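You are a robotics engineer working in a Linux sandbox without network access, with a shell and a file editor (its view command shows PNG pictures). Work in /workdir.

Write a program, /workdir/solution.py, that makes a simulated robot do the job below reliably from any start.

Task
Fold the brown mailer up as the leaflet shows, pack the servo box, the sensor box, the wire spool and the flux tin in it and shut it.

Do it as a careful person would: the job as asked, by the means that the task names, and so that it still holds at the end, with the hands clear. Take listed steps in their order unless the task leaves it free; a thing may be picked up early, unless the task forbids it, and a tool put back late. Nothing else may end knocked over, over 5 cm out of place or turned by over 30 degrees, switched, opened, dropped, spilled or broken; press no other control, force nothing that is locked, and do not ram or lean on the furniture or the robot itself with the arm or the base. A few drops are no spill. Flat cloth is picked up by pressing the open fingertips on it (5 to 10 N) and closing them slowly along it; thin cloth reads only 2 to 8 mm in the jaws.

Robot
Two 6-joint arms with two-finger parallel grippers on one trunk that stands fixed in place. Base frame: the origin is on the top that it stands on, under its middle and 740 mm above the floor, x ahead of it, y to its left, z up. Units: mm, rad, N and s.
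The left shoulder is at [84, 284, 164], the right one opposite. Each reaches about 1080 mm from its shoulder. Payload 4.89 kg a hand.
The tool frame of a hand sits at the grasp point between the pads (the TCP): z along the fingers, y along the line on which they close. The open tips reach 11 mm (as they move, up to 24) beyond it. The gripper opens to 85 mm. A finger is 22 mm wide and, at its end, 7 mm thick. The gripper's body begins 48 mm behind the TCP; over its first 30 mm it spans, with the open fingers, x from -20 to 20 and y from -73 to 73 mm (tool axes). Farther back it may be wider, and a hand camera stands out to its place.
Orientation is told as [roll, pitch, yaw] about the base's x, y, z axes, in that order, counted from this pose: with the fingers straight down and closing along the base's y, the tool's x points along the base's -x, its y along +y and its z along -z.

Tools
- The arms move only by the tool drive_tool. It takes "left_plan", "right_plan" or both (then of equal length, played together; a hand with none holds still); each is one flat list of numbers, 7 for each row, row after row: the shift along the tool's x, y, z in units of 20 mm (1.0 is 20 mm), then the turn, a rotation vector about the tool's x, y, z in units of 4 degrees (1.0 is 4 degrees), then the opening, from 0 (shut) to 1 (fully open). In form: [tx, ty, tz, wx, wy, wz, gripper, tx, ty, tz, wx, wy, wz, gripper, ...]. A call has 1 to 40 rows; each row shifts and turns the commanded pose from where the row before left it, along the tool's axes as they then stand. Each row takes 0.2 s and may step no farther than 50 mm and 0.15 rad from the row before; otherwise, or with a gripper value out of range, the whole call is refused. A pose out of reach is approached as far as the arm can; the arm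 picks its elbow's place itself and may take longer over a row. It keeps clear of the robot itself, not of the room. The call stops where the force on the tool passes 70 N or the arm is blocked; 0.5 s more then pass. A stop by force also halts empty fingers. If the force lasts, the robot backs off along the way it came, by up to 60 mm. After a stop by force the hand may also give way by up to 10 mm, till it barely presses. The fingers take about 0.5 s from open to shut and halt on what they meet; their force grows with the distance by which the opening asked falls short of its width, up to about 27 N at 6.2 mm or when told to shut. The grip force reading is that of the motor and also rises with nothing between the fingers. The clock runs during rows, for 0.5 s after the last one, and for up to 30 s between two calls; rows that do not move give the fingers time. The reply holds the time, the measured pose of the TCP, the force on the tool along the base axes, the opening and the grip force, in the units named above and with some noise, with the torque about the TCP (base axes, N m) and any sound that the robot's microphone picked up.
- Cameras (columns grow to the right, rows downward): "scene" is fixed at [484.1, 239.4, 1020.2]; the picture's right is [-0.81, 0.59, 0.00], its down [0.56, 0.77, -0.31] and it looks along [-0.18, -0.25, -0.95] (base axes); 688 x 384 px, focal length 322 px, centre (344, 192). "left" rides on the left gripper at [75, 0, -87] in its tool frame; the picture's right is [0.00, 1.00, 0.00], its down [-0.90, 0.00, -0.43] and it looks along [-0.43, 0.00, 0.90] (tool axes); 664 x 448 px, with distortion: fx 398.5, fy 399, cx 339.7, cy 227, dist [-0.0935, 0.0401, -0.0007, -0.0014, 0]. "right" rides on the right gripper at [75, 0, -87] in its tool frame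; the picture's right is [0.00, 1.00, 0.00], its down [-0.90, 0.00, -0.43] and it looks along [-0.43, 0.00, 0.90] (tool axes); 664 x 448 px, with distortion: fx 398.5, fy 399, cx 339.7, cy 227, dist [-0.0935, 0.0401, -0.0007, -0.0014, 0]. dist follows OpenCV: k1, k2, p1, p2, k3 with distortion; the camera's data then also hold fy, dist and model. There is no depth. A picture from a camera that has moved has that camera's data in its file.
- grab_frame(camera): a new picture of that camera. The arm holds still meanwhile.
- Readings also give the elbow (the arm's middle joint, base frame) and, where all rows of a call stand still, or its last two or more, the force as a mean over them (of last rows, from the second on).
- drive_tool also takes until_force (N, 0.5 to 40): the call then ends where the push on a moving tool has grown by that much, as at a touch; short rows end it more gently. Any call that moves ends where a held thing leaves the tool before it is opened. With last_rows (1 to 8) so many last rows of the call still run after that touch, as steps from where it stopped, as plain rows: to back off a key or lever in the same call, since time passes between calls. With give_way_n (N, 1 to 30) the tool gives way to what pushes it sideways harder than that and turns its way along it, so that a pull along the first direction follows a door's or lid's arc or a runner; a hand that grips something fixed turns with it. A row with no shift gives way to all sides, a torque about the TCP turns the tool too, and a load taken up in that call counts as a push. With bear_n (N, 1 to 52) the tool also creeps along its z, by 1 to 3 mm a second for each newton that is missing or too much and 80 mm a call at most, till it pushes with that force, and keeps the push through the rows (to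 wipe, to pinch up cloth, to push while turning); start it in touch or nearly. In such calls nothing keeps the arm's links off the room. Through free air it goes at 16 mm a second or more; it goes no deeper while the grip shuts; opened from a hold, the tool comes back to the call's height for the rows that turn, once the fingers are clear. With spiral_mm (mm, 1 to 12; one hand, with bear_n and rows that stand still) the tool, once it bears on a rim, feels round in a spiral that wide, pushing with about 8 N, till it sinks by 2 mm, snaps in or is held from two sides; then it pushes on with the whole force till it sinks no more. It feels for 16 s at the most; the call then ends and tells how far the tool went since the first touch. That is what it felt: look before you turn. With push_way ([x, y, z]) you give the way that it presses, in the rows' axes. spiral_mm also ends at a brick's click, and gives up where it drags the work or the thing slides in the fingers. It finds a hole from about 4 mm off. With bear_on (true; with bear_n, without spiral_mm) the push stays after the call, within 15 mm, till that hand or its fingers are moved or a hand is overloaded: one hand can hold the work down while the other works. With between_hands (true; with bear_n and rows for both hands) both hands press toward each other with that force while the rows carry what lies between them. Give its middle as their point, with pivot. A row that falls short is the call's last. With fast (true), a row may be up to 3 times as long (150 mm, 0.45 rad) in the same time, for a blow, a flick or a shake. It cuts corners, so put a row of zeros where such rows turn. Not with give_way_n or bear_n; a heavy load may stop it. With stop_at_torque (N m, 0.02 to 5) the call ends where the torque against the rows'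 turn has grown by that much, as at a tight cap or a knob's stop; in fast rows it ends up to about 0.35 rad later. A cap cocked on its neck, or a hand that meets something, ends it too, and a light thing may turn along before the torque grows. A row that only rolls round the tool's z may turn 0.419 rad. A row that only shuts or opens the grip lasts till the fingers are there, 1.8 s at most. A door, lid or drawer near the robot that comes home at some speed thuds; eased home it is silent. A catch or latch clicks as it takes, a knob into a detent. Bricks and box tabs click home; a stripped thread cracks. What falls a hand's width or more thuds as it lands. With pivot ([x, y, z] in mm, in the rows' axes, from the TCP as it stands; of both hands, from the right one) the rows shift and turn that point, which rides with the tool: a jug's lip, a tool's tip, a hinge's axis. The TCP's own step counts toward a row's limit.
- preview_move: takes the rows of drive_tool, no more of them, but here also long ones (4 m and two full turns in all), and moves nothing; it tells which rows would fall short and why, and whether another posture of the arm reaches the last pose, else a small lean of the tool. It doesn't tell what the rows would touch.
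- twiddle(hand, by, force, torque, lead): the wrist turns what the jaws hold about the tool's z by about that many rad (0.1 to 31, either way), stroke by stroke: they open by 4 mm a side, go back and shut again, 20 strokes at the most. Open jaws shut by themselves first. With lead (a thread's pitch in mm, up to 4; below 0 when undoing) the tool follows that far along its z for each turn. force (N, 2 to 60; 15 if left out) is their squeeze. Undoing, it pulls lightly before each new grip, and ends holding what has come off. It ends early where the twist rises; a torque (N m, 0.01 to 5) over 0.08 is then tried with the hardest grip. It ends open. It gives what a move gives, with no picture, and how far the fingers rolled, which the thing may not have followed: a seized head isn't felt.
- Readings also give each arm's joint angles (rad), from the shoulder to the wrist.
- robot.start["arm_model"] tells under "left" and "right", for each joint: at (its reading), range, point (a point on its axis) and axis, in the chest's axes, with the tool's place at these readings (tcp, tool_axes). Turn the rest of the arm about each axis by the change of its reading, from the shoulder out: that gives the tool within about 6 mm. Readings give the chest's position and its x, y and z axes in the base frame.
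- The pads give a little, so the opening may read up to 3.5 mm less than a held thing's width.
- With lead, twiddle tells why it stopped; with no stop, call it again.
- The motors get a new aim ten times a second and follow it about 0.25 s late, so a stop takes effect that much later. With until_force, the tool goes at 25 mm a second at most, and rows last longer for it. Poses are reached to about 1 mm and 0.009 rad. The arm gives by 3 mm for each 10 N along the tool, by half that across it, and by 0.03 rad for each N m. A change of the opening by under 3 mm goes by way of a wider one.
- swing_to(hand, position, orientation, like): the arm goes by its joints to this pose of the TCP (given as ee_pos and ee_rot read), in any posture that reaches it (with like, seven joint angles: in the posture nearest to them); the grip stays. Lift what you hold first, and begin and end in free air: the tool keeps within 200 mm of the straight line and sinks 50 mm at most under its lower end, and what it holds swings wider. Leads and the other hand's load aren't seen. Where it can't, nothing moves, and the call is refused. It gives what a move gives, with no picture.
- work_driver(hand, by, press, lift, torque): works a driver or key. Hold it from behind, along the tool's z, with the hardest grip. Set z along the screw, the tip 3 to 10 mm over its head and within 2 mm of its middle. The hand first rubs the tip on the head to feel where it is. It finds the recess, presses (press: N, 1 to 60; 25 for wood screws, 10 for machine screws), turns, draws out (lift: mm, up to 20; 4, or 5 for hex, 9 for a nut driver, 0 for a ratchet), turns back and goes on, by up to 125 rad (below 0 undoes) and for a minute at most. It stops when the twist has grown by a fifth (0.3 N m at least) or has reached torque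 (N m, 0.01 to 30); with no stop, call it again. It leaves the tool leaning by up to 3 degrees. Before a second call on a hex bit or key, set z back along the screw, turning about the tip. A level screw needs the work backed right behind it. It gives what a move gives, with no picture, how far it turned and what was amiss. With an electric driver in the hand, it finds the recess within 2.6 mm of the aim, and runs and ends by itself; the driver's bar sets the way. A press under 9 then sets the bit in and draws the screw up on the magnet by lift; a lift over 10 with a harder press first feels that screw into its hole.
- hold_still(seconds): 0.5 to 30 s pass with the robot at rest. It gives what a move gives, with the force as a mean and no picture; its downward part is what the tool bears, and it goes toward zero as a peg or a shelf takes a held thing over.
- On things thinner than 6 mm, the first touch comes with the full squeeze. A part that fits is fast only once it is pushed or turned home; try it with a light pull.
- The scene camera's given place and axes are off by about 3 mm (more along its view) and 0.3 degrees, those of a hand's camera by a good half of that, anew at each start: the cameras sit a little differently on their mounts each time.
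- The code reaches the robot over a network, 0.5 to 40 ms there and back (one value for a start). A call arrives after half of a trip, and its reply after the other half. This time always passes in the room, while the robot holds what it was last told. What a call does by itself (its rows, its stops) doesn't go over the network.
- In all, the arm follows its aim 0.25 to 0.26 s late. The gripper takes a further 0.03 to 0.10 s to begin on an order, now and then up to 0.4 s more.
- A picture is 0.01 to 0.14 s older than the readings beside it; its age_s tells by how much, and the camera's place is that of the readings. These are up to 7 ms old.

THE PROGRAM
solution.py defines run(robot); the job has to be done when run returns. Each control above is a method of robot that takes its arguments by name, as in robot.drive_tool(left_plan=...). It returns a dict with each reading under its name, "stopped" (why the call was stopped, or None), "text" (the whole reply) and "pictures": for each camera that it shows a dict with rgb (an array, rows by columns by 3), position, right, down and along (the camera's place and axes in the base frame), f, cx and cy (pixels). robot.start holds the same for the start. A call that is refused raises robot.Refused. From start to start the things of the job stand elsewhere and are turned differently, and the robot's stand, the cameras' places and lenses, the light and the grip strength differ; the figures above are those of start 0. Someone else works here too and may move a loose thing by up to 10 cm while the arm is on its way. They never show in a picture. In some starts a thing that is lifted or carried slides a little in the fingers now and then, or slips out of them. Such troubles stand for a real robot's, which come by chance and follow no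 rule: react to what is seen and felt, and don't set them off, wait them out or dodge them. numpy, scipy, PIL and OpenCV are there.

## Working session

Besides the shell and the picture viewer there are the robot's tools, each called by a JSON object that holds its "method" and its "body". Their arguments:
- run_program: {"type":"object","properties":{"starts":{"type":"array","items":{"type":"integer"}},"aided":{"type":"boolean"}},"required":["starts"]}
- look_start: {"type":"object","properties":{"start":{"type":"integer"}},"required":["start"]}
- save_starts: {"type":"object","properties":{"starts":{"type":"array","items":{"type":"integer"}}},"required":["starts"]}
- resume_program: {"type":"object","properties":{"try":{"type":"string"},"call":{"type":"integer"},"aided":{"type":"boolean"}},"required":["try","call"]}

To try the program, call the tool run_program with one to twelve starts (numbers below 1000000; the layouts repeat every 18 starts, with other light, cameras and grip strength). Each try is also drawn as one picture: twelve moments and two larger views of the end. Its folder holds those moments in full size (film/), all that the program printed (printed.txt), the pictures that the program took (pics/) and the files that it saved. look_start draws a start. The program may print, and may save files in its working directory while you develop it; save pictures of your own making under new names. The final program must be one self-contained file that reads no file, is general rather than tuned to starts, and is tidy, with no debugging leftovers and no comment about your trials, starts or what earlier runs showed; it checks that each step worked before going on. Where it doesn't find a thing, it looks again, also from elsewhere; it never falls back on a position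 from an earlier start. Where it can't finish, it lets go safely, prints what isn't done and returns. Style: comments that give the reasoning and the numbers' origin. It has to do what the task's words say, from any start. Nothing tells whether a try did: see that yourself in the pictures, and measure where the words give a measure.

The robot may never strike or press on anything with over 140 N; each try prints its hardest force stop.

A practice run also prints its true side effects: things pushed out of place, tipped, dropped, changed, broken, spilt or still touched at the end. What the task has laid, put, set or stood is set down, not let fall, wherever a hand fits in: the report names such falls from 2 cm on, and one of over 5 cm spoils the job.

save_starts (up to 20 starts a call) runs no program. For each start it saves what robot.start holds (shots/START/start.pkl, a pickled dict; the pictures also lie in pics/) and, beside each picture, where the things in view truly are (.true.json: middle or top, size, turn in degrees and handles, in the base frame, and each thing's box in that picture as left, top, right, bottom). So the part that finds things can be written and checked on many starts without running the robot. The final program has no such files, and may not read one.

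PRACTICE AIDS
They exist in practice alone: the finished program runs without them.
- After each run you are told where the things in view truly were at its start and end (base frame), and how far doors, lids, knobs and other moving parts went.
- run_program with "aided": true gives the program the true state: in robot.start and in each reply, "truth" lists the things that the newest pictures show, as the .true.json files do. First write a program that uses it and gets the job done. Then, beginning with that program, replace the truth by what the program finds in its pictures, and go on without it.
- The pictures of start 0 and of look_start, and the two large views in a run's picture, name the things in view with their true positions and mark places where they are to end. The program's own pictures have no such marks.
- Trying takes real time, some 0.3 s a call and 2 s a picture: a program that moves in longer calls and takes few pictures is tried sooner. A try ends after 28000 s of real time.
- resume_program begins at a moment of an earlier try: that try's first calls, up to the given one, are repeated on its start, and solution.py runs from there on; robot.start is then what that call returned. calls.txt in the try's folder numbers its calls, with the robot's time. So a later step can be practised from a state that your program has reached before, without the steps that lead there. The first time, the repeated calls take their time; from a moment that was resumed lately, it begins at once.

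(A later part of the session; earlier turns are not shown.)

```bash
cd /workdir; wc -c src/*.py; cat src/10_math.py src/30_mailer.py
```

```text
  1543 src/10_math.py
  7251 src/20_arm.py
  5903 src/30_mailer.py
  5906 src/40_plan.py
  5180 src/50_robot.py
  5092 src/52_view.py
  6901 src/54_room.py
 13666 src/56_fit.py
  6515 src/58_things.py
 33911 src/60_moves.py
  4577 src/65_places.py
  4531 src/70_bench.py
 13148 src/72_look.py
 19314 src/74_work.py
 12028 src/80_job.py
145466 total
import collections
import contextlib
import copy
import functools
import itertools
import re

import cv2
import numpy as np
from scipy import ndimage
from scipy.sparse import csr_matrix
from scipy.sparse.csgraph import dijkstra
from scipy.spatial.transform import Rotation

# Units: mm, N, s; angles of hinges and tool leans in degrees, all others in rad.
EX, EY, EZ = np.eye(3)
HANDS = ("left", "right")
OTHER = {"left": "right", "right": "left"}
TOOL_DOWN = np.diag([-1.0, 1.0, -1.0])  # the tool's axes at roll = pitch = yaw = 0


class Trouble(Exception):
    """A step cannot be done, or did not work."""


class Surprise(Trouble):
    """Something is not where it was when a step was planned."""


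def unit(v):
    v = np.asarray(v, float)
    return v / np.linalg.norm(v, axis=-1, keepdims=True)


def length(v):
    return np.sqrt(np.einsum("...i,...i", v, v))


def turn(axis, degrees):
    return Rotation.from_rotvec(np.asarray(axis, float) * np.radians(degrees)).as_matrix()


def heading(degrees):
    return np.array([np.cos(np.radians(degrees)), np.sin(np.radians(degrees)), 0.0])


def wrap(degrees, period=360.0):
    return (degrees + period / 2) % period - period / 2


def tool_axes(camera_side, lean=0.0, lean_side=0.0):
    """Axes of a tool that points down with its camera toward one heading, and whose
    wrist is then leant by so many degrees toward another."""
    x = heading(camera_side)
    upright = np.column_stack([x, np.cross(-EZ, x), -EZ])
    return turn(np.cross(EZ, heading(lean_side)), lean) @ upright


# ---------------------------------------------------------------------------- the mailer
class Slab:
    """A convex outline in the x-y plane of a frame, so thick to either side."""

    def __init__(self, origin, axes, outline, half):
        self.origin, self.axes, self.half = np.asarray(origin, float), axes, half
        self.outline = np.asarray(outline, float)
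        edges = np.roll(self.outline, -1, 0) - self.outline
        normals = unit(edges[:, ::-1] * [1, -1])
        if normals[0] @ (self.outline[0] - self.outline.mean(0)) < 0:
            normals = -normals
        self.normals, self.offsets = normals, _dot(normals, self.outline)
        facing = np.vstack([axes[:, 2], normals @ axes[:, :2].T])
        self.planes = np.column_stack([facing, facing @ self.origin + np.r_[0, self.offsets]])

    def at(self, x, y, z=0.0):
        return self.origin + self.axes @ [x, y, z]

    def corners(self, z=0.0):
        return self.origin + self.outline @ self.axes[:, :2].T + z * self.axes[:, 2]

    def grown(self, by):
        return Slab(self.origin, self.axes, self.outline + by * (self.normals + np.roll(self.normals, 1, 0)), self.half + by)

    def distance(self, points):
        heights = self.planes[:, :3] @ points.reshape(-1, 3).T - self.planes[:, 3:]
        beside, above = heights[1:].max(0), np.abs(heights[0]) - self.half
        outside = np.sqrt(np.maximum(beside, 0) ** 2 + np.maximum(above, 0) ** 2)
        return (outside + np.minimum(np.maximum(beside, above), 0)).reshape(points.shape[:-1])


def rectangle(x0, x1, y0, y1):
    return [(x0, y0), (x1, y0), (x1, y1), (x0, y1)]


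def slab_gap(slabs, centres, radii):
    distance = np.full(centres.shape[:-1], 1e3)
    for slab in slabs:
        distance = np.minimum(distance, slab.distance(centres))
    return (distance - radii).min(-1)


# The blank, as measured in the hand cameras' pictures. Its frame has the origin under the
# middle of the floor panel, x along the long side and y toward the lid.
CARD = 3.0
WALL_Y, SIDE_X, EAR_X, WING_X = 56.4, 93.2, 90.0, 82.0
WALL_HEIGHT = 58.1
LID_Y, TUCK_Y, TUCK_END = 114.4, 224.1, 277.0
TOP_X, INNER_X, INNER_END = 151.3, 158.2, 214.0
DOUBLE_WALL_X = SIDE_X - (INNER_X - TOP_X) / 2
BOX_HEIGHT = WALL_HEIGHT + CARD
SIDES = (1, -1)


def _panels():
    """name: (parent, a point of its crease, the way it points from there, outline)."""
    tuck = [(78, TUCK_Y), (78, 255), (75, 266), (67, 274), (56, TUCK_END)]
    panels = {
        "floor": (None, (0, 0), (0, 1), rectangle(-SIDE_X, SIDE_X, -WALL_Y, WALL_Y)),
        "front": ("floor", (0, -WALL_Y), (0, -1), rectangle(-EAR_X, EAR_X, -WALL_Y - WALL_HEIGHT, -WALL_Y)),
        "back": ("floor", (0, WALL_Y), (0, 1), rectangle(-EAR_X, EAR_X, WALL_Y, LID_Y)),
        "lid": ("back", (0, LID_Y), (0, 1), rectangle(-83, 83, LID_Y, TUCK_Y)),
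        "tuck": ("lid", (0, TUCK_Y), (0, 1), tuck + [(-x, y) for x, y in tuck[::-1]]),
    }
    ear = np.array([(EAR_X, 60), (141.5, 60), (141.5, 97), (117, 111), (EAR_X, 112)])
    wing = np.array([(WING_X, 116), (100, 123), (110, 131), (120, 143), (132, 165), (132, 202), (WING_X, 219)])
    inner = np.array([(INNER_X, -54), (INNER_END, -51), (INNER_END, 51), (INNER_X, 54)])
    for s in SIDES:
        flip = np.array([s, 1])
        panels["front ear", s] = ("front", (s * EAR_X, -86), (s, 0), ear * flip * [1, -1])
        panels["back ear", s] = ("back", (s * EAR_X, 86), (s, 0), ear * flip)
        panels["wing", s] = ("lid", (s * WING_X, 180), (s, 0), wing * flip)
        panels["outer", s] = ("floor", (s * SIDE_X, 0), (s, 0), rectangle(SIDE_X, TOP_X, -58, 58) * flip)
        panels["top", s] = (("outer", s), (s * TOP_X, 0), (s, 0), rectangle(TOP_X, INNER_X, -54, 54) * flip)
        panels["inner", s] = (("top", s), (s * INNER_X, 0), (s, 0), inner * flip)
    return panels


PANELS = _panels()
FLAT = {name: 0.0 for name in PANELS}


def fold_up(folds, origin=np.zeros(3), axes=np.eye(3)):
    """The panels as slabs for these crease angles. Each slab keeps the flat blank's x and y
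    as its own coordinates, and its z points out of the card's inner face."""
    slabs = {}
    for name, (parent, crease, way, outline) in PANELS.items():
        if parent is None:
            slabs[name] = Slab(origin + axes[:, 2] * CARD / 2, axes, outline, CARD / 2)
        else:
            R = slabs[parent].axes @ turn((way[1], -way[0], 0), folds[name])
            slabs[name] = Slab(slabs[parent].at(*crease) - R @ [*crease, 0], R, outline, CARD / 2)
    return slabs


def rim_points(folds):
    """Points along the outlines of all panels, in the mailer's frame."""
    points = []
    for slab in fold_up(folds).values():
        corners = slab.corners()
        for a, b in zip(corners, np.roll(corners, -1, 0)):
            points += list(np.linspace(a, b, int(length(b - a) / 40) + 1, endpoint=False))
    return np.array(points)


def placed(places, points):
    """Points of the mailer's frame in the base frame, for an array of places (x, y, yaw)."""
    axes = Rotation.from_rotvec(np.radians(places[:, 2:]) * EZ).as_matrix()
    return places[:, None] * [1, 1, 0] + points @ np.swapaxes(axes, 1, 2), axes


class Mailer:
    """Where the mailer stands on the table, and how far each crease is folded."""

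    def __init__(self, x, y, yaw, folds=FLAT):
        self.origin, self.yaw, self.folds = np.array([x, y, 0.0]), wrap(yaw), dict(folds)
        self.place, self.axes = np.array([x, y, self.yaw]), turn(EZ, yaw)

    def moved(self, x, y, yaw):
        return Mailer(x, y, yaw, self.folds)

    def folded(self, changes):
        return Mailer(*self.origin[:2], self.yaw, {**self.folds, **changes})

    def slabs(self):
        return fold_up(self.folds, self.origin, self.axes)

    def to_base(self, p, R):
        return self.origin + p @ self.axes.T, self.axes @ R

    def from_base(self, p):
        return (p - self.origin) @ self.axes
```

```bash
cd /workdir; cat src/20_arm.py src/40_plan.py src/50_robot.py
```

```text
# ---------------------------------------------------------------------------- the arms
# Link lengths and joint ranges are those of robot.start["arm_model"]. The left arm is
# the right one's mirror image, so the formulas are written for the right one.
ARM_BASE = np.array([60.0, -420.0, 164.0])
UPPER_ARM, FOREARM, SIDE_STEP, WRIST_STEP, WRIST_TO_TCP = 425.0, 392.0, 134.0, 100.0, 242.0
JOINT_RANGE = np.array([[-2.967, 2.967], [-1.658, 1.954], [0.035, 2.862],
                        [-1.151, 4.764], [-2.967, 2.967], [-3.054, 3.054]])
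MIRROR = {"right": np.ones(3), "left": np.array([1.0, -1.0, 1.0])}
FULL_OPENING, FOOT_RADIUS = 85.0, 75.0


def _arm_plane(q1):
    zero = np.zeros_like(q1)
    return (np.stack([np.cos(q1), np.sin(q1), zero], -1),
            np.stack([-np.sin(q1), np.cos(q1), zero], -1))


def _dot(a, b):
    return np.einsum("...i,...i", a, b)


def inverse_kinematics(hand, p, R):
    """Joint angles (elbow up) for arrays of TCP poses, and the slack that is left to the
    nearest joint stop or stretched posture (rad; below 0 if the pose is out of reach)."""
    m = MIRROR[hand]
    x, z = R[..., 0] * m, R[..., 2] * m
    w = p * m - WRIST_TO_TCP * z - ARM_BASE
    radius = np.hypot(w[..., 0], w[..., 1])
    q1 = np.arctan2(w[..., 1], w[..., 0]) - np.arcsin(SIDE_STEP / np.maximum(radius, 140))
    out, side = _arm_plane(q1)
    q5 = np.arccos(np.clip(_dot(z, side), -1, 1))
    pitch = np.arctan2(-_dot(z, out), -z[..., 2])
    step = out * np.cos(pitch)[..., None] - EZ * np.sin(pitch)[..., None]
    q6 = np.arctan2(_dot(x, np.cross(step, z)), -_dot(x, step))
    a, b = _dot(w - WRIST_STEP * step, out), (w - WRIST_STEP * step)[..., 2]
    cos3 = (a * a + b * b - UPPER_ARM ** 2 - FOREARM ** 2) / (2 * UPPER_ARM * FOREARM)
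    q3 = np.arccos(np.clip(cos3, -1, 1))
    q2 = np.arctan2(a, b) - np.arctan2(FOREARM * np.sin(q3), UPPER_ARM + FOREARM * np.cos(q3))
    q = np.stack([q1, q2, q3, q2 + q3 - pitch, q5, q6], -1)
    return q, np.minimum(joint_slack(q), (radius - 175) / 100)


def joint_slack(q):
    stops = np.minimum(q - JOINT_RANGE[:, 0], JOINT_RANGE[:, 1] - q).min(-1) - 0.06
    # With a straight elbow or wrist small tool steps need fast joints.
    singular = np.minimum(q[..., 2] - 0.4, 1.2 - np.abs(q[..., 4] - np.pi / 2))
    return np.minimum(stops, singular)


# The links are wrapped in balls: (link, place along it from 0 to 1, radius).
LINK_BALLS = ([("foot", t, 72) for t in (0.15, 0.55, 1)] + [("shoulder", t, 64) for t in (0.5, 1.1)]
              + [("upper", t, 52) for t in np.linspace(0.15, 0.85, 6)]
              + [("elbow", t, 60) for t in (-0.1, 0.45, 0.9)]
              + [("fore", t, 42) for t in np.linspace(0.15, 0.87, 7)]
              + [("wrist1", t, 45) for t in (-0.12, 0.45, 1)]
              + [("wrist2", t, 45) for t in (-0.25, 0.4, 1)]
              + [("flange", t, 44) for t in (-0.15, 0.5)])
LINK_RADII = np.array([r for _, _, r in LINK_BALLS], float)
LINK_NAMES = np.array([name for name, _, _ in LINK_BALLS])
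LINK_ENDS = {"foot": (0, 1), "shoulder": (1, 2), "upper": (2, 3), "elbow": (3, 4), "fore": (4, 5),
             "wrist1": (5, 6), "wrist2": (6, 7), "flange": (7, 8)}
LINK_WEIGHTS = np.array([(1 - t) * np.eye(9)[LINK_ENDS[name][0]] + t * np.eye(9)[LINK_ENDS[name][1]]
                         for name, t, _ in LINK_BALLS])
LOW_LINKS = np.isin(LINK_NAMES, ("foot", "shoulder", "upper"))
FIXED_LINKS = LINK_NAMES == "foot"
WRIST_LINKS = np.isin(LINK_NAMES, ("wrist1", "wrist2", "flange"))


def forward_kinematics(hand, q):
    """TCP position, tool axes and the centres of the link balls for arrays of joint angles."""
    q1, q2, q3, q4, q5, q6 = (q[..., i, None] for i in range(6))
    out, side = _arm_plane(q[..., 0])
    pitch = q2 + q3 - q4
    step = out * np.cos(pitch) - EZ * np.sin(pitch)
    z = side * np.cos(q5) - (out * np.sin(pitch) + EZ * np.cos(pitch)) * np.sin(q5)
    x = np.cross(step, z) * np.sin(q6) - step * np.cos(q6)
    base = ARM_BASE + 0 * out
    shoulder = base + 138 * side
    upper_end = shoulder + UPPER_ARM * (out * np.sin(q2) + EZ * np.cos(q2))
    elbow = upper_end - 131 * side
    wrist1 = elbow + FOREARM * (out * np.sin(q2 + q3) + EZ * np.cos(q2 + q3))
    wrist2 = wrist1 + 127 * side
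    wrist3 = wrist2 + WRIST_STEP * step
    balls = LINK_WEIGHTS @ np.stack([base * [1, 1, 0], base, shoulder, upper_end, elbow, wrist1, wrist2, wrist3,
                                     wrist3 + 100 * z], -2)
    m = MIRROR[hand]
    x, z, p = x * m, z * m, (wrist3 + WRIST_TO_TCP * z) * m
    return p, np.stack([x, np.cross(z, x), z], -1), balls * m


def tip_reach(opening):
    """How far the fingertips stand beyond the TCP: they swing on links 57 mm long, from
    11 mm when open to 24 mm when shut."""
    return 10.9 + (np.sqrt(57.15 ** 2 - (opening / 2 - 4.9) ** 2) - 43.04) * 0.942


PAD_BALLS = 12  # the first balls of the gripper are its pads, which are meant to touch things


@functools.lru_cache(64)
def gripper_balls(opening):
    """Centres (tool axes) and radii of balls that wrap the gripper and its camera."""
    y, e = opening / 2, tip_reach(opening)
    swing = 0.8 * (1 - opening / FULL_OPENING)
    knuckle = np.array([0, 30.6 + 31.5 * np.cos(swing), -84 + 28 * np.sin(swing), 14])
    heel = np.array([0, y + 24, e - 58, 13])
    finger = [(x, y + dy, e - back, r) for dy, back, r in ((3, 4.5, 4.5), (7, 15, 7), (7, 30, 8))
              for x in (r - 11, 11 - r)]
    finger += [(0, y + 15, e - 47, 13.5), heel, (heel + knuckle) / 2, knuckle]
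    finger += [(x, (y + 21) / 2, (e - 122) / 2, 12) for x in (-8, 8)] + [(0, 22, -84, 20)]
    balls = [(x, s * across, z, r) for x, across, z, r in finger for s in (-1, 1)]
    balls += [(0, 0, -68, 18), (0, 0, -120, 41), (0, 0, -160, 42), (-40, 0, -92, 21), (-40, 0, -112, 21),
              (80, 0, -92, 23), (52, 0, -112, 15)]
    balls = np.array(balls, float)
    return balls[:, :3], balls[:, 3]


@functools.lru_cache(64)
def rough_gripper_balls(opening):
    """A few bigger balls, for first siftings."""
    y = opening / 2
    balls = np.array([(0, s * across, z, r) for s in (-1, 1) for across, z, r in ((y + 5, -8, 13), (y / 2 + 32, -58, 20))]
                     + [(0, 0, -115, 43), (0, 0, -160, 42), (-38, 0, -102, 23), (80, 0, -92, 23)], float)
    return balls[:, :3], balls[:, 3]


def place_gripper(p, R, opening, rough=False):
    centres, radii = (rough_gripper_balls if rough else gripper_balls)(opening)
    return p[..., None, :] + centres @ np.swapaxes(R, -1, -2), radii


def ball_gap(a, ra, b, rb):
    """Least gap between two sets of balls (their leading dimensions broadcast)."""
    # One product gives all the squared distances: (a, a.a, 1) times (-2b, 1, b.b).
    left, right = np.ones(a.shape[:-1] + (5,), np.float32), np.ones(b.shape[:-2] + (5, b.shape[-2]), np.float32)
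    left[..., :3], left[..., 3] = a, _dot(a, a)
    right[..., :3, :], right[..., 4, :] = -2 * np.swapaxes(b, -1, -2), _dot(b, b)
    gaps = (left.reshape(-1, 5) @ right).reshape(a.shape[:-1] + rb.shape) if b.ndim == 2 else left @ right
    gaps = np.sqrt(np.abs(gaps, out=gaps), out=gaps).reshape(gaps.shape[:-2] + (len(ra) * len(rb),))
    gaps -= (ra[:, None] + rb).astype(np.float32).ravel()
    return gaps.min(-1).astype(float)


# ---------------------------------------------------------------------------- keeping clear
# Gaps to be kept (mm). The robot stops an arm short of its own parts, so these need more
# room than the contact alone would.
ROOM_GAP, CARD_GAP, SELF_GAP, HANDS_GAP = 15.0, 3.0, 25.0, 14.0

# The camera mast between the arms: a foot and a bracket (balls), and a pole that leans backward.
MAST_FOOT = np.array([(0, 0, 20, 54), (0, 0, 60, 40), (-60, 0, 95, 32), (-20, 0, 95, 32), (25, 0, 95, 32)], float)
POLE_START, POLE_WAY, POLE_RADIUS = np.array([-12.0, 0, 110]), unit([-0.245, 0, 1]), 22.0
# The part of an arm that cannot make way for the other one.
SHOULDER = np.array([(*ARM_BASE[:2], 40, FOOT_RADIUS), (*ARM_BASE, 95)])


def mast_gap(centres, radii):
    offset = centres - POLE_START
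    pole = length(offset - np.maximum(offset @ POLE_WAY, 0)[..., None] * POLE_WAY) - POLE_RADIUS - radii
    return np.minimum(pole.min(-1), ball_gap(centres, radii, MAST_FOOT[:, :3], MAST_FOOT[:, 3]))


class Room:
    """The table top, the walls, and the things that stand on the table, all as slabs."""

    def __init__(self, table, walls, things):
        self.table, self.walls, self.things = table, walls, things

    def on_table(self, points):
        """How far points lie inside the table's edges."""
        return (self.table.offsets - ((points - self.table.origin) @ self.table.axes[:, :2]) @ self.table.normals.T).min(-1)

    def card_slack(self, points):
        """By how much arrays of the mailer's rim points keep more than the due gap to what stands about.
        Flat card passes under the feet of the mast and the arms."""
        radii = np.full(points.shape[-2], ROOM_GAP * 0.8)
        slack = slab_gap(self.walls + self.things, points, radii)
        raised = points.reshape(-1, len(radii), 3)[0, :, 2] > 2 * CARD
        if not raised.any():
            return slack
        points, radii = points[..., raised, :], radii[raised]
        feet = np.hypot(points[..., 0] - ARM_BASE[0], np.abs(points[..., 1]) + ARM_BASE[1]) - FOOT_RADIUS - radii
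        return np.minimum.reduce([slack, feet.min(-1), mast_gap(points, radii)])

    def arm_slack(self, hand, q, opening, rough=False):
        """By how much arrays of postures keep more than the due gaps to the room and to the
        arm's own links (mm); also their balls, those of the gripper first."""
        p, R, links = forward_kinematics(hand, q)
        grip, grip_radii = place_gripper(p, R, opening, rough)
        balls, radii = np.concatenate([grip, links], -2), np.r_[grip_radii, LINK_RADII]
        none = np.zeros(len(grip_radii), bool)
        moving, low, far = ~np.r_[none, FIXED_LINKS], np.r_[none, LOW_LINKS], np.r_[~none, WRIST_LINKS]
        moving_balls, moving_radii = balls[..., moving, :], radii[moving]
        slack = np.minimum.reduce([
            slab_gap(self.walls, moving_balls, moving_radii) - ROOM_GAP,
            slab_gap(self.things, moving_balls, moving_radii) - ROOM_GAP / 2,
            (moving_balls[..., 2] - moving_radii)[..., 4 if rough else PAD_BALLS:].min(-1) - CARD_GAP,
            mast_gap(moving_balls, moving_radii) - ROOM_GAP,
            ball_gap(moving_balls, moving_radii, SHOULDER[:, :3] * MIRROR[OTHER[hand]], SHOULDER[:, 3]) - SELF_GAP,
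            ball_gap(balls[..., far, :], radii[far], balls[..., low, :], radii[low]) - SELF_GAP,
            100 * joint_slack(q)])
        return slack, balls, radii

    def pose_slack(self, hand, p, R, opening, rough=False):
        q, reach = inverse_kinematics(hand, p, R)
        slack, balls, radii = self.arm_slack(hand, q, opening, rough)
        return np.minimum(slack, 100 * reach), q, balls, radii


# Roughly how far (mm) the outermost part moves when each joint turns by 1 rad.
JOINT_SWEEP = np.array([700.0, 750, 550, 300, 260, 110])


def joint_line(a, b, spacing):
    steps = int(np.ceil(length((b - a) * JOINT_SWEEP) / spacing)) + 1
    return a + np.linspace(0, 1, steps + 1)[:, None] * (b - a)


def find_path(hand, start, goal, slack_of, detours=True):
    """Postures from start to goal, joined by straight lines in joint space, along which
    slack_of stays positive; None if there are none. A lazy road map: the shortest chain of
    random stopovers is tried, and its blocked legs are struck out."""
    ends = np.array([start, goal])
    end_slack = np.minimum(slack_of(ends) - 1, 0)

    def clear(a, b):
        line = joint_line(a, b, 14)
        # An end that is in a tight spot may be left or entered as long as it gets no tighter.
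        near = length((line[:, None] - ends) * JOINT_SWEEP) < 150
        return bool(np.all(slack_of(line) >= (near * end_slack).min(1)))

    if clear(start, goal):
        return [start, goal]
    rng = np.random.default_rng(0)
    for count, spread in ((120, 1.0), (300, 2.0)) * detours:
        p, R, _ = forward_kinematics(hand, start + rng.uniform(-0.3, 1.3, (count, 1)).clip(0, 1) * (goal - start))
        p = p + rng.normal(size=(count, 3)) * 60 * spread + EZ * rng.uniform(0, 200, (count, 1))
        R = Rotation.from_rotvec(rng.normal(size=(count, 3)) * 0.15 * spread).as_matrix() @ R
        q, reach = inverse_kinematics(hand, p, R)
        nodes = np.vstack([ends, q[(reach > 0) & (slack_of(q) > 5)]])
        cost = length((nodes[:, None] - nodes) * JOINT_SWEEP) + 60
        tried = set()
        for _ in range(250):
            before = dijkstra(cost, indices=1, return_predecessors=True)[1]
            if before[0] < 0:
                break
            chain = [0]
            while chain[-1] != 1:
                chain.append(before[chain[-1]])
            for i, j in zip(chain, chain[1:]):
                if (i, j) not in tried and not clear(nodes[i], nodes[j]):
                    cost[i, j] = cost[j, i] = 0
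                    break
                tried.add((i, j))
            else:
                return list(nodes[chain])
    return None


# ---------------------------------------------------------------------------- driving
class Arms:
    """The robot's controls in terms of poses in the base frame.

    drive_tool's rows step on from the pose last commanded, not from the measured one, so
    that pose is kept here; its distance from the measured one is what loads a contact."""

    def __init__(self, robot):
        self.robot, self.reply, self.carrying, self.clicks = robot, robot.start, False, 0
        self.aim = {hand: self.pose(hand) for hand in HANDS}
        self.opening = {hand: min(self.width(hand), FULL_OPENING) for hand in HANDS}

    def pose(self, hand):
        R = Rotation.from_euler("xyz", self.reply[hand + "_ee_rot"]).as_matrix() @ TOOL_DOWN
        return np.array(self.reply[hand + "_ee_pos"], float), R

    def joints(self, hand):
        return np.delete(self.reply[hand + "_joint angles"], 2)  # the third of the seven is a dummy

    def width(self, hand):
        return self.reply[hand + "_gripper_width"]

    def force(self, hand):
        return np.array(self.reply.get(hand + "_mean force", self.reply[hand + "_force"]), float)

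    def balls(self, hand):
        p, R, links = forward_kinematics(hand, self.joints(hand))
        grip, radii = place_gripper(p, R, min(self.width(hand), FULL_OPENING))
        return np.vstack([grip, links]), np.r_[radii, LINK_RADII]

    def drive(self, hand, poses, opening=None, step=45.0, rest=0, **options):
        """Go through the poses in straight lines, in rows of at most step mm, then stand
        for so many rows. Returns whether a touch that was asked for ended the move."""
        if opening is not None:
            self.opening[hand] = float(np.clip(opening, 0, FULL_OPENING))
        grip, aims = self.opening[hand] / FULL_OPENING, self._row_aims(self.aim[hand], poses, step)
        aims += [aims[-1] if aims else self.aim[hand]] * rest
        while aims:
            batch, rows = aims[:40], []
            for (p, R), (q, Q) in zip([self.aim[hand]] + batch, batch):
                rows += [*(R.T @ (q - p) / 20), *(Rotation.from_matrix(R.T @ Q).as_rotvec(degrees=True) / 4), grip]
            self.reply = self.robot.drive_tool(**{hand + "_plan": [float(x) for x in rows]}, **options)
            self.aim[hand], stopped = batch[-1], self.reply["stopped"]
            self.clicks += self.reply["text"].count("click")
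            if not stopped and length(self.pose(hand)[0] - self.aim[hand][0]) < 16:
                aims = aims[40:]
                continue
            other, other_aim = OTHER[hand], self.aim[OTHER[hand]]
            self.aim.update({h: self.pose(h) for h in (HANDS if stopped else [hand])})
            touched = stopped and "as much as was asked" in stopped
            harmless = stopped and "left the tool" in stopped and not self.carrying
            # A stop makes both arms settle where they are, which takes the push off a holding hand.
            if (touched or harmless) and length(other_aim[0] - self.aim[other][0]) > 2:
                self.drive(other, [other_aim], step=3)
            if touched:
                return True
            if not harmless:
                raise Trouble(f"the {hand} arm did not get through: {stopped or 'it fell short'}")
            # Card that springs off the fingers is taken for a dropped thing: go on from there.
            row = re.search(r"row (\d+)", stopped)
            aims = self._row_aims(self.aim[hand], aims[(int(row[1]) if row else len(batch)) - 1:], max(step, 8))
        return False

    @staticmethod
    def _row_aims(start, poses, step):
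        aims = [start]
        for q, Q in poses:
            p, R = aims[-1]
            twist = Rotation.from_matrix(R.T @ Q).as_rotvec()
            # Rows may be 50 mm and 0.15 rad long; slow rows also turn slowly.
            count = int(np.ceil(max(length(q - p) / step, length(twist) / min(0.14, 0.03 + step / 100), 1e-6)))
            aims += [(p + t * (q - p), R @ Rotation.from_rotvec(t * twist).as_matrix()) for t in np.arange(1, count + 1) / count]
        return aims[1:]

    def shift(self, hand, by, **options):
        p, R = self.aim[hand]
        return self.drive(hand, [(p + by, R)], **options)

    def follow(self, hand, path, opening=None, step=45.0, rest=0):
        """Drive along a path of postures."""
        poses = []
        for a, b in zip(path, path[1:]):
            p, R, _ = forward_kinematics(hand, joint_line(a, b, 5))
            turned = Rotation.from_matrix(np.swapaxes(R[:-1], 1, 2) @ R[1:]).magnitude()
            rows = np.r_[0, np.cumsum(np.maximum(length(np.diff(p, axis=0)) / (0.88 * step), turned / 0.12))]
            marks = np.searchsorted(rows, np.linspace(0, rows[-1], int(rows[-1]) + 2)[1:] - 1e-9)
            poses += [(p[i], R[i]) for i in marks]
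        self.drive(hand, poses, opening, step, rest)

    def wait(self, seconds):
        while seconds >= 0.5:
            self.reply = self.robot.hold_still(seconds=min(seconds, 30.0))
            self.clicks += self.reply["text"].count("click")
            seconds -= 30.0

    def picture(self, camera):
        return self.robot.grab_frame(camera=camera)["pictures"][camera]
```

```bash
cd /workdir; sed -n 1,330p src/60_moves.py
```

```text
# ---------------------------------------------------------------------------- moves
TIP = np.array([11.0, 4.7, 23.8])  # half width, half thickness and reach of the shut fingertips


# A crease that is held for some seconds keeps this share of its bend and springs back by the rest.
SET_SHARE = 0.59
GRIP_HEIGHT = 5.0  # of the fingertips above the foot of a thing that they pick up


class Move:
    """One way for one hand to do a piece of work, as key poses in the mailer's frame. It comes
    in from free air at the first key and is back in free air at the last.

    A key is (position, axes, folds): folds are the crease angles that the mailer has then."""

    def __init__(self, keys, opening=0.0, touches=(), cost=0.0, clamps=False, **details):
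        self.p, self.R = np.array([k[0] for k in keys]), np.array([k[1] for k in keys])
        self.folds = [k[2] for k in keys]
        self.openings = np.broadcast_to(opening, len(keys))
        self.opening, self.touches, self.cost, self.clamps = self.openings.max(), touches, cost, clamps
        self.snug = 0.0  # how much the gripper's balls overstate it in a place where it is known to fit
        self.newtons = 7.0  # about how hard it pushes
        self.entry = self.p, self.R  # differs for a hold that moves its panel once it has it
        self.__dict__.update(details)

    def poses(self, mailer, entering=False):
        return list(zip(*mailer.to_base(*(self.entry if entering else (self.p, self.R)))))


def card_slack(slabs, p, R, opening, touches=()):
    """By how much a gripper keeps more than its due gap from the card and the table. Its pads
    are left out for the panels that they are meant to touch, and for those that lie flat."""
    balls, radii = place_gripper(p, R, opening)
    raised = {name: slab for name, slab in slabs.items() if slab.corners()[:, 2].max() > CARD}
    free = [slab for name, slab in raised.items() if name not in touches]
    touched = [slab for name, slab in raised.items() if name in touches]
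    heights = balls[..., 2] - radii
    return np.minimum.reduce([slab_gap(free, balls, radii) - CARD_GAP,
                              slab_gap(touched, balls[..., PAD_BALLS:, :], radii[PAD_BALLS:]),
                              heights[..., PAD_BALLS:].min(-1) - CARD - CARD_GAP,
                              10 * (heights.min(-1) + 1.5)])


def tip_against(R, point, way, opening=0.0, finger=0):
    """The TCP position at which the fingertips, pushing that way, just touch a point: both of
    them shut, or one (at plus or minus y) of the open hand."""
    along, half = R.T[:2] @ way, TIP[:2] / [1, 1 + abs(finger)]
    corner = R[:, :2] @ (half * np.tanh(4 * along))
    corner += way * (half @ np.abs(along) - corner @ way)
    return point - corner - R @ [0, finger * (opening / 2 + half[1]), tip_reach(opening)]


def flap_tool(outward, lean=0.0, sideways=0.0, spin=0.0):
    """Tool axes for work on a flap: the flat side of the fingers faces the flap, the wrist
    leans away from it and sideways along its crease."""
    out = heading(outward)
    return turn(np.cross(EZ, out), lean) @ turn(out, sideways) @ tool_axes(outward + spin)


def pushing(folds, slab, way, edge, R, overlap, rides, *finger):
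    """The key at which the fingers push a panel at the point edge of its free rim, reaching
    past the rim by overlap. If the rim rides on fingers that stand steeper than the panel,
    the overlap is taken along them."""
    rim, inward = slab.at(*edge, -CARD / 2), slab.axes[:, 2]
    along = slab.axes[:, :2] @ way
    if rides and R[:, 2] @ inward < 0:
        across = np.cross(along, inward)
        along = -unit(R[:, 2] - across * (R[:, 2] @ across))
        inward = np.cross(across, along)
    return tip_against(R, rim - overlap * along, inward, *finger), R, folds


def backed_off(key, by, folds=None):
    """The key moved by a vector, or by a distance back along the fingers."""
    p, R, own = key
    return p + (by if np.ndim(by) else -by * R[:, 2]), R, folds or own


def pressing(tips, R, opening, cost, folds=None, touches=()):
    key = tips - tip_reach(opening) * R[:, 2], R, folds
    above = backed_off(key, 8 * EZ)
    return Move([backed_off(above, 90), backed_off(above, 30), above, key], opening, touches, cost)


def presses(name, xs, ys, opening):
    """Ways to hold the blank by pressing a panel on the table with both fingertips, which are
    spread so that it cannot swivel round them."""
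    moves, panel = [], fold_up(FLAT)[name]
    for x, y, side, lean in itertools.product(xs, ys, range(0, 360, 30), (0, 15, -15, 28, -28, 40, -40)):
        R = tool_axes(side, lean, side)
        tips = np.array([x, y, CARD + TIP[0] * abs(np.sin(np.radians(lean)))])
        both = tips[:2] + np.outer(SIDES, R[:2, 1]) * opening / 2
        if (both @ panel.normals.T - panel.offsets).max() < -12:
            moves.append(pressing(tips, R, opening, abs(lean) / 20))
    return moves


def clamps(points, along, opening, leans=(0, 15, 30, -15, -30)):
    """Ways to hold the mailer by gripping an upright wall that runs along a heading, with the fingertips
    at one of some points."""
    moves = []
    for point, camera, lean in itertools.product(points, (0, 180), leans):
        R = tool_axes(along + camera, lean, along)
        key = point - TIP[2] * R[:, 2], R, None
        moves.append(Move([backed_off(key, 100), backed_off(key, 55), backed_off(key, 15), key], opening,
                          cost=abs(lean) / 25, clamps=True))
    return moves


def ear_clamps(folds, s):
    """The back wall sags under the lid, and then its ears stand too high for a side flap to be rolled over
    them. These holds take it by one ear and set it upright."""
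    holds = clamps([(s * EAR_X, y, 24) for y in (26, 36)], 90, 24, (0, -10, -20, -30, -40))
    crease, sag = np.array([0, WALL_Y, CARD / 2]), turn(EX, folds["back"] - 90)
    for hold in holds:
        hold.entry = crease + (hold.p - crease) @ sag.T, sag @ hold.R
    return holds


ON_FLOOR = presses("floor", (-54, -27, 0, 27, 54), (-28, 0, 28), 54)
ON_SIDE_FLAPS = [hold for s in SIDES for hold in presses(("inner", s), (s * 185,), (-10, 10), 54)]
ON_LID = presses("lid", (-30, 0, 30), (180, 200), 54)
ON_FRONT = clamps([(x, -WALL_Y, 28) for x in (-50, -28, 28, 50)], 0, 26)
ON_DOUBLE_WALL = {s: clamps([(s * DOUBLE_WALL_X, y, 28) for y in (0, -20, 20)], 90, 36) for s in SIDES}


def picks(folds, names, edges, angle, newtons):
    """Ways to start a flap that lies flat: the fingertips press on its rim, toward its crease
    (or pair of creases), and take it up by friction. The lift itself is done by feel."""
    moves, out = [], np.array([*PANELS[names[-1]][2], 0.0])
    outward, raised = np.degrees(np.arctan2(out[1], out[0])), {**folds, **{n: angle / len(names) for n in names}}
    crease = np.mean([PANELS[n][1] for n in names], 0)
    for edge, sideways, spin in itertools.product(edges, (0, 12, -12, 24, -24), (0, 180)):
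        R = flap_tool(outward, 0, sideways, spin)
        low = np.array([0, 0, TIP[1] * abs(np.sin(np.radians(sideways)))]) - TIP[2] * R[:, 2] + TIP[0] * out
        start = np.array([*edge, 0.0]) + low + 6 * out + 6 * EZ, R, folds
        end = fold_up(raised)[names[-1]].at(*edge, -CARD / 2) + low, R, raised
        free = backed_off(end, 28 * out)
        moves.append(Move([backed_off(start, 60 * EZ), start, end, free, backed_off(free, 40 * EZ)], touches=names,
                          cost=abs(sideways) / 12, angle=angle, out=out, radius=(edge - crease) @ out[:2], newtons=newtons))
    return moves


def between(folds, changes, count):
    """So many steps of folds, ending at the changed ones."""
    return [{**folds, **{name: folds[name] + t * (angle - folds[name]) for name, angle in changes.items()}}
            for t in np.arange(1, count + 1) / count]


def sweeps(stages, peak, ways, touches, rides=True, heights=None, leave=16, turn_within=1.8, opening=0.0):
    """Moves that push a flap through a list of stages, each (folds, the panel pushed, how far
    from the flap's rim), and pause at the peak one. Each way is (a point of the rim, the
    tool's axes at the start and at the peak, a cost)."""
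    slabs = [fold_up(folds)[name] for folds, name, _ in stages]
    way = PANELS[stages[0][1]][2]
    first_push, last_push = slabs[0].axes[:, 2], slabs[-1].axes[:, 2]
    normals = np.array([slab.axes[:, 2] for slab in slabs])
    turned = np.r_[0, np.cumsum(length(np.diff(normals, axis=0)))]
    turned = np.minimum(turned / min(turn_within, 0.75 * turned[peak]), 1)
    moves = []
    for edge, first, last, cost in ways:
        twist = Rotation.from_matrix(last @ first.T).as_rotvec()
        tools = Rotation.from_rotvec(turned[:, None] * twist).as_matrix() @ first
        finger = -np.sign(first[:2, 1] @ way) if opening else 0
        keys = [pushing(folds, slab, way, edge, R, overlap, rides, opening, finger)
                for (folds, _, overlap), slab, R in zip(stages, slabs, tools)]
        if heights is not None:
            keys = [(p * [1, 1, 0] + EZ * (h + TIP @ np.abs(R[2])), R, folds) for (p, R, folds), h in zip(keys, heights)]
        near = backed_off(keys[0], -16 * unit(first_push * [1, 1, 0] if first_push[2] > 0 else first_push))
        free = backed_off(keys[-1], -leave * last_push)
        moves.append(Move([backed_off(near, 60), near] + keys + [free, backed_off(free, 70)], opening, touches,
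                          cost=cost, peak=peak + 2))
    return moves


def stages_of(name, overlap, folds, changes, count, last_overlap=None):
    overlaps = np.linspace(overlap, overlap if last_overlap is None else last_overlap, count + 1)[1:]
    return [(f, name, o) for f, o in zip(between(folds, changes, count), overlaps)]


# A wall stays upright only after it was bent to 150 degrees. From 135 on its ears meet the side
# flaps and have to bend backward, which takes 11 N; the arm gives by 3 degrees' worth under that.
WALL_OVERBEND, EARS_FOULED = 153.0, -30.0


def overbent(folds, wall):
    return {**folds, wall: WALL_OVERBEND, **{(wall + " ear", s): EARS_FOULED for s in SIDES}}


def sprung_back(folds, before):
    return {name: SET_SHARE * angle if angle != before[name] else angle for name, angle in folds.items()}


def front_pushes(folds):
    """At the end the fingertips slide toward the crease, so that they press nearly straight down."""
    over, peak = {**folds, "front": 130}, overbent(folds, "front")
    there = [(folds, "front", 11)] + stages_of("front", 11, folds, over, 8) + stages_of("front", 11, over, peak, 3, 19)
    back = stages_of("front", 19, peak, sprung_back(peak, folds), 4, 11)
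    ways = [((x, -WALL_Y - WALL_HEIGHT), *[flap_tool(-90, lean, sideways, spin)] * 2, abs(sideways) / 12 + abs(lean - 15) / 20)
            for x, lean, sideways, spin in itertools.product((-50, -30, 30, 50), (0, 15, 30), (0, 20, -20), (0, 180))]
    return sweeps(there + back, len(there) - 1, ways, ["front"])


LID_STOPPED = 82.0  # how steep the lid stands while it leans on the holding hand


def _lid_raised(folds, count, angle):
    """A push on the far end of a chain of panels bends the crease with the longest lever, and the
    others only give a little."""
    loaded = {**folds, "back": folds["back"] + 12, "lid": folds["lid"] + 9, "tuck": folds["tuck"] + 4}
    return [(folds, "tuck", 15), (loaded, "tuck", 15)] + stages_of("tuck", 15, loaded, {**loaded, "back": angle}, count)


def _lid_ways(leans, spins):
    return [((x, TUCK_END), flap_tool(90, lean, sideways, spin), flap_tool(90, last_lean, sideways, spin),
             abs(sideways) / 20 + abs(x) / 40)
            for x, (lean, last_lean), sideways, spin in itertools.product((0, -35, 35), leans, (0, 20, -20), spins)]


def back_raises(folds):
    """The back wall is raised by the lid and the tuck flap on it."""
    there = _lid_raised(folds, 8, 92)
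    back = stages_of("tuck", 15, there[-1][0], {**folds, "back": SET_SHARE * 92}, 4)
    return sweeps(there + back, len(there) - 1, _lid_ways(((0, 0), (12, 12), (25, 25)), (0, 180)), ["tuck", "lid"])


def back_overbends(folds):
    """The fingertips stand the lid up, slide down it and overbend the wall itself. The holding hand
    stops the lid meanwhile, so that it is bent backward and stays out of the way from then on."""
    there = _lid_raised(folds, 3, 84)
    up, slid = there[-1][0], {**folds, "back": 96, "lid": -4}
    over = {**slid, "back": 130, "lid": LID_STOPPED - 130}
    peak = {**overbent(folds, "back"), "lid": LID_STOPPED - WALL_OVERBEND}
    rest = sprung_back(peak, folds)
    eased = {**rest, "back": 120}
    there += ([({**up, "back": 88, "lid": 6}, "lid", 58), ({**slid, "back": 92, "lid": 2}, "lid", 110), (slid, "back", 174)]
              + stages_of("back", 174, slid, over, 3) + stages_of("back", 174, over, peak, 3, 184))
    back = (stages_of("back", 184, peak, eased, 3, 174) + [(eased, "lid", 130)] + stages_of("lid", 70, eased, rest, 3))
    return sweeps(there + back, len(there) - 1, _lid_ways(((25, 38), (38, 38), (25, 46), (38, 46)), (0, 30, -30, 90, -90)),
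                  ["tuck", "lid", "back"], leave=50)


def lid_stops(folds):
    """Ways to press on the floor with shut fingers so that the lid meets the hand at about that steepness."""
    holds = []
    for x, y, camera, lean, side in itertools.product((-40, 0, 40), (-21, -14, -7, 0), range(-150, 0, 30), (15, 22, 30), (-60, -90, -120)):
        R = tool_axes(camera, lean, side)
        holds.append(pressing(np.array([x, y, CARD + TIP[:2] @ np.abs(R[2, :2])]), R, 0.0, lean / 40))
    balls = place_gripper(np.array([h.p[3] for h in holds]), np.array([h.R[3] for h in holds]), 0.0)
    gaps = [slab_gap([slabs[name] for name in ("back", "lid", "tuck")], *balls)
            for slabs in (fold_up({**folds, "back": 150, "lid": steep - 150}) for steep in LID_STOPPED + np.array([-20, -10, 0, 10]))]
    return [hold for hold, gap in zip(holds, np.transpose(gaps)) if gap[:3].min() > 0 > gap[3]]


def ear_pushes(folds, name, angle=150):
    """An ear is pushed low down and with sinking fingertips, or it would pull its wall over backward."""
    s, toward, peak = name[1], np.sign(PANELS[name][1][1]), {**folds, name: angle}
    stages = ([(folds, name, 13)] + stages_of(name, 13, folds, peak, 10)
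              + stages_of(name, 13, peak, sprung_back(peak, folds), 3))
    out, inward = (0 if s > 0 else 180), -s * toward
    leans = [(lean, aside) * 2 for lean, aside in ((0, 0), (15, 0), (28, 0), (40, 0), (20, 50), (20, -50))]
    leans += [(lean, 0, 25, 45) for lean in (0, 20, 35)]
    ways = [((s * 141.5, toward * 74), tool_axes(side, lean, out + inward * aside), tool_axes(side, last_lean, out + inward * last_aside),
             (lean + last_lean) / 60) for (lean, aside, last_lean, last_aside), side in itertools.product(leans, range(0, 360, 30))]
    return sweeps(stages, 10, ways, [name], rides=False, heights=[20] * 7 + list(np.linspace(18, 8, 7)))


ROLL_OPENING, ASTRIDE = 56.0, 34.0


def _side_raised(folds, s, count):
    outer, top, inner = ("outer", s), ("top", s), ("inner", s)
    loaded = {**folds, outer: max(folds[outer], 12) + 2, top: folds[top] + 6, inner: folds[inner] + 5}
    return [(loaded, inner, 14)] + stages_of(inner, 14, loaded, {outer: 90}, count)


def side_raises(folds, s):
    """The side flap comes up about its innermost crease till it meets the ears."""
    there = _side_raised(folds, s, 6)
    back = stages_of(("inner", s), 14, there[-1][0], sprung_back(there[-1][0], folds), 3)
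    ways = [((s * INNER_END, y), *[flap_tool(90 - 90 * s, lean, s * sideways, spin) for lean in (30, last_lean)],
             abs(sideways) / 12 + abs(y) / 12)
            for y, last_lean, sideways, spin in itertools.product((0, -12), (0, 15), (0, 12, 24, -12), (0, 180))]
    return sweeps(there + back, len(there) - 1, ways, [("inner", s), ("top", s)])


def side_rolls(folds, s):
    """The inner finger of the open hand rolls the flap over the ears and down into the box. Pushed close to
    its creases, the flap bends at the first of them as far as it can; as it sinks, the finger drags toward
    its rim, which keeps the outer wall drawn in. Then the hand stands astride the double wall."""
    top, inner = ("top", s), ("inner", s)
    there = [(folds, inner, 14)] + _side_raised(folds, s, 3)
    for changes, overlaps, count in (({top: 92, inner: 14}, (14, 28), 5), ({top: 97, inner: 56}, (28, 8), 5)):
        there += stages_of(inner, overlaps[0], there[-1][0], changes, count, overlaps[1])
    ways = [((s * INNER_END, y), *[turn(EX, sideways) @ tool_axes(camera, lean, 90 - 90 * s) for lean in (first_lean, 0)],
             abs(sideways) / 12 + abs(y) / 12)
            for y, first_lean, sideways, camera in itertools.product((0, -10), (30, 20), (0, 10, 20, -10), (90, -90))]
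    moves = []
    for move in sweeps(there, len(there) - 1, ways, [], turn_within=3.3, opening=ROLL_OPENING):
        keys = list(zip(move.p, move.R, move.folds))[:move.peak + 1]
        moves.append(_with_pinch(keys, [ROLL_OPENING] * len(keys), s, move.cost, move.peak))
    return moves


def _astride(s, y, R, height, opening, wall=SIDE_X):
    """The TCP position at which the outer finger lies on the outer wall, its tip at that height."""
    tips = np.array([s * (wall + CARD / 2 + 1 - opening / 2), y, height + TIP[0] * abs(R[2, 0])])
    return tips - tip_reach(opening) * R[:, 2]


def _with_pinch(keys, openings, s, cost, peak):
    """A roll's last keys: astride the double wall, shut on it, rubbed down it, and pressing on its top."""
    p, R, folds = keys[-1]
    y, home = p[1] + TIP[2] * R[1, 2], {**folds, ("top", s): 90, ("inner", s): 90}
    pinch = _astride(s, y, R, 12, 11), R, home
    top = np.array([s * (DOUBLE_WALL_X - 3), y, BOX_HEIGHT + 3 + TIP[0] * abs(R[2, 0])]) - TIP[2] * R[:, 2], R, home
    tail = [(_astride(s, y, R, 12, ASTRIDE), R, folds), pinch, backed_off(pinch, -7.5 * EZ), backed_off(top, 10), top, backed_off(top, 30)]
    return Move(keys + tail, openings + [ASTRIDE, 11, ASTRIDE, ASTRIDE, 0, 0], double_wall(s), cost, peak=peak)


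def side_rerolls(folds, s):
    """A side flap that has sprung out again lies over the ears like a hook. The outer finger stands the wall
    up, and the inner one takes the flap down with it."""
    outer, wide, moves = ("outer", s), 80.0, []
    stages = [folds] + between(folds, {outer: 90}, 4)
    tops = [fold_up(f)[outer].at(s * TOP_X, 0) for f in stages]
    for y, sideways, camera in itertools.product((0, -10), (0, 10, 20, -10), (90, -90)):
        R = turn(EX, sideways) @ tool_axes(camera)
        keys = [(_astride(s, y, R, top[2] - 8, wide, abs(top[0])), R, f) for top, f in zip(tops, stages)]
```

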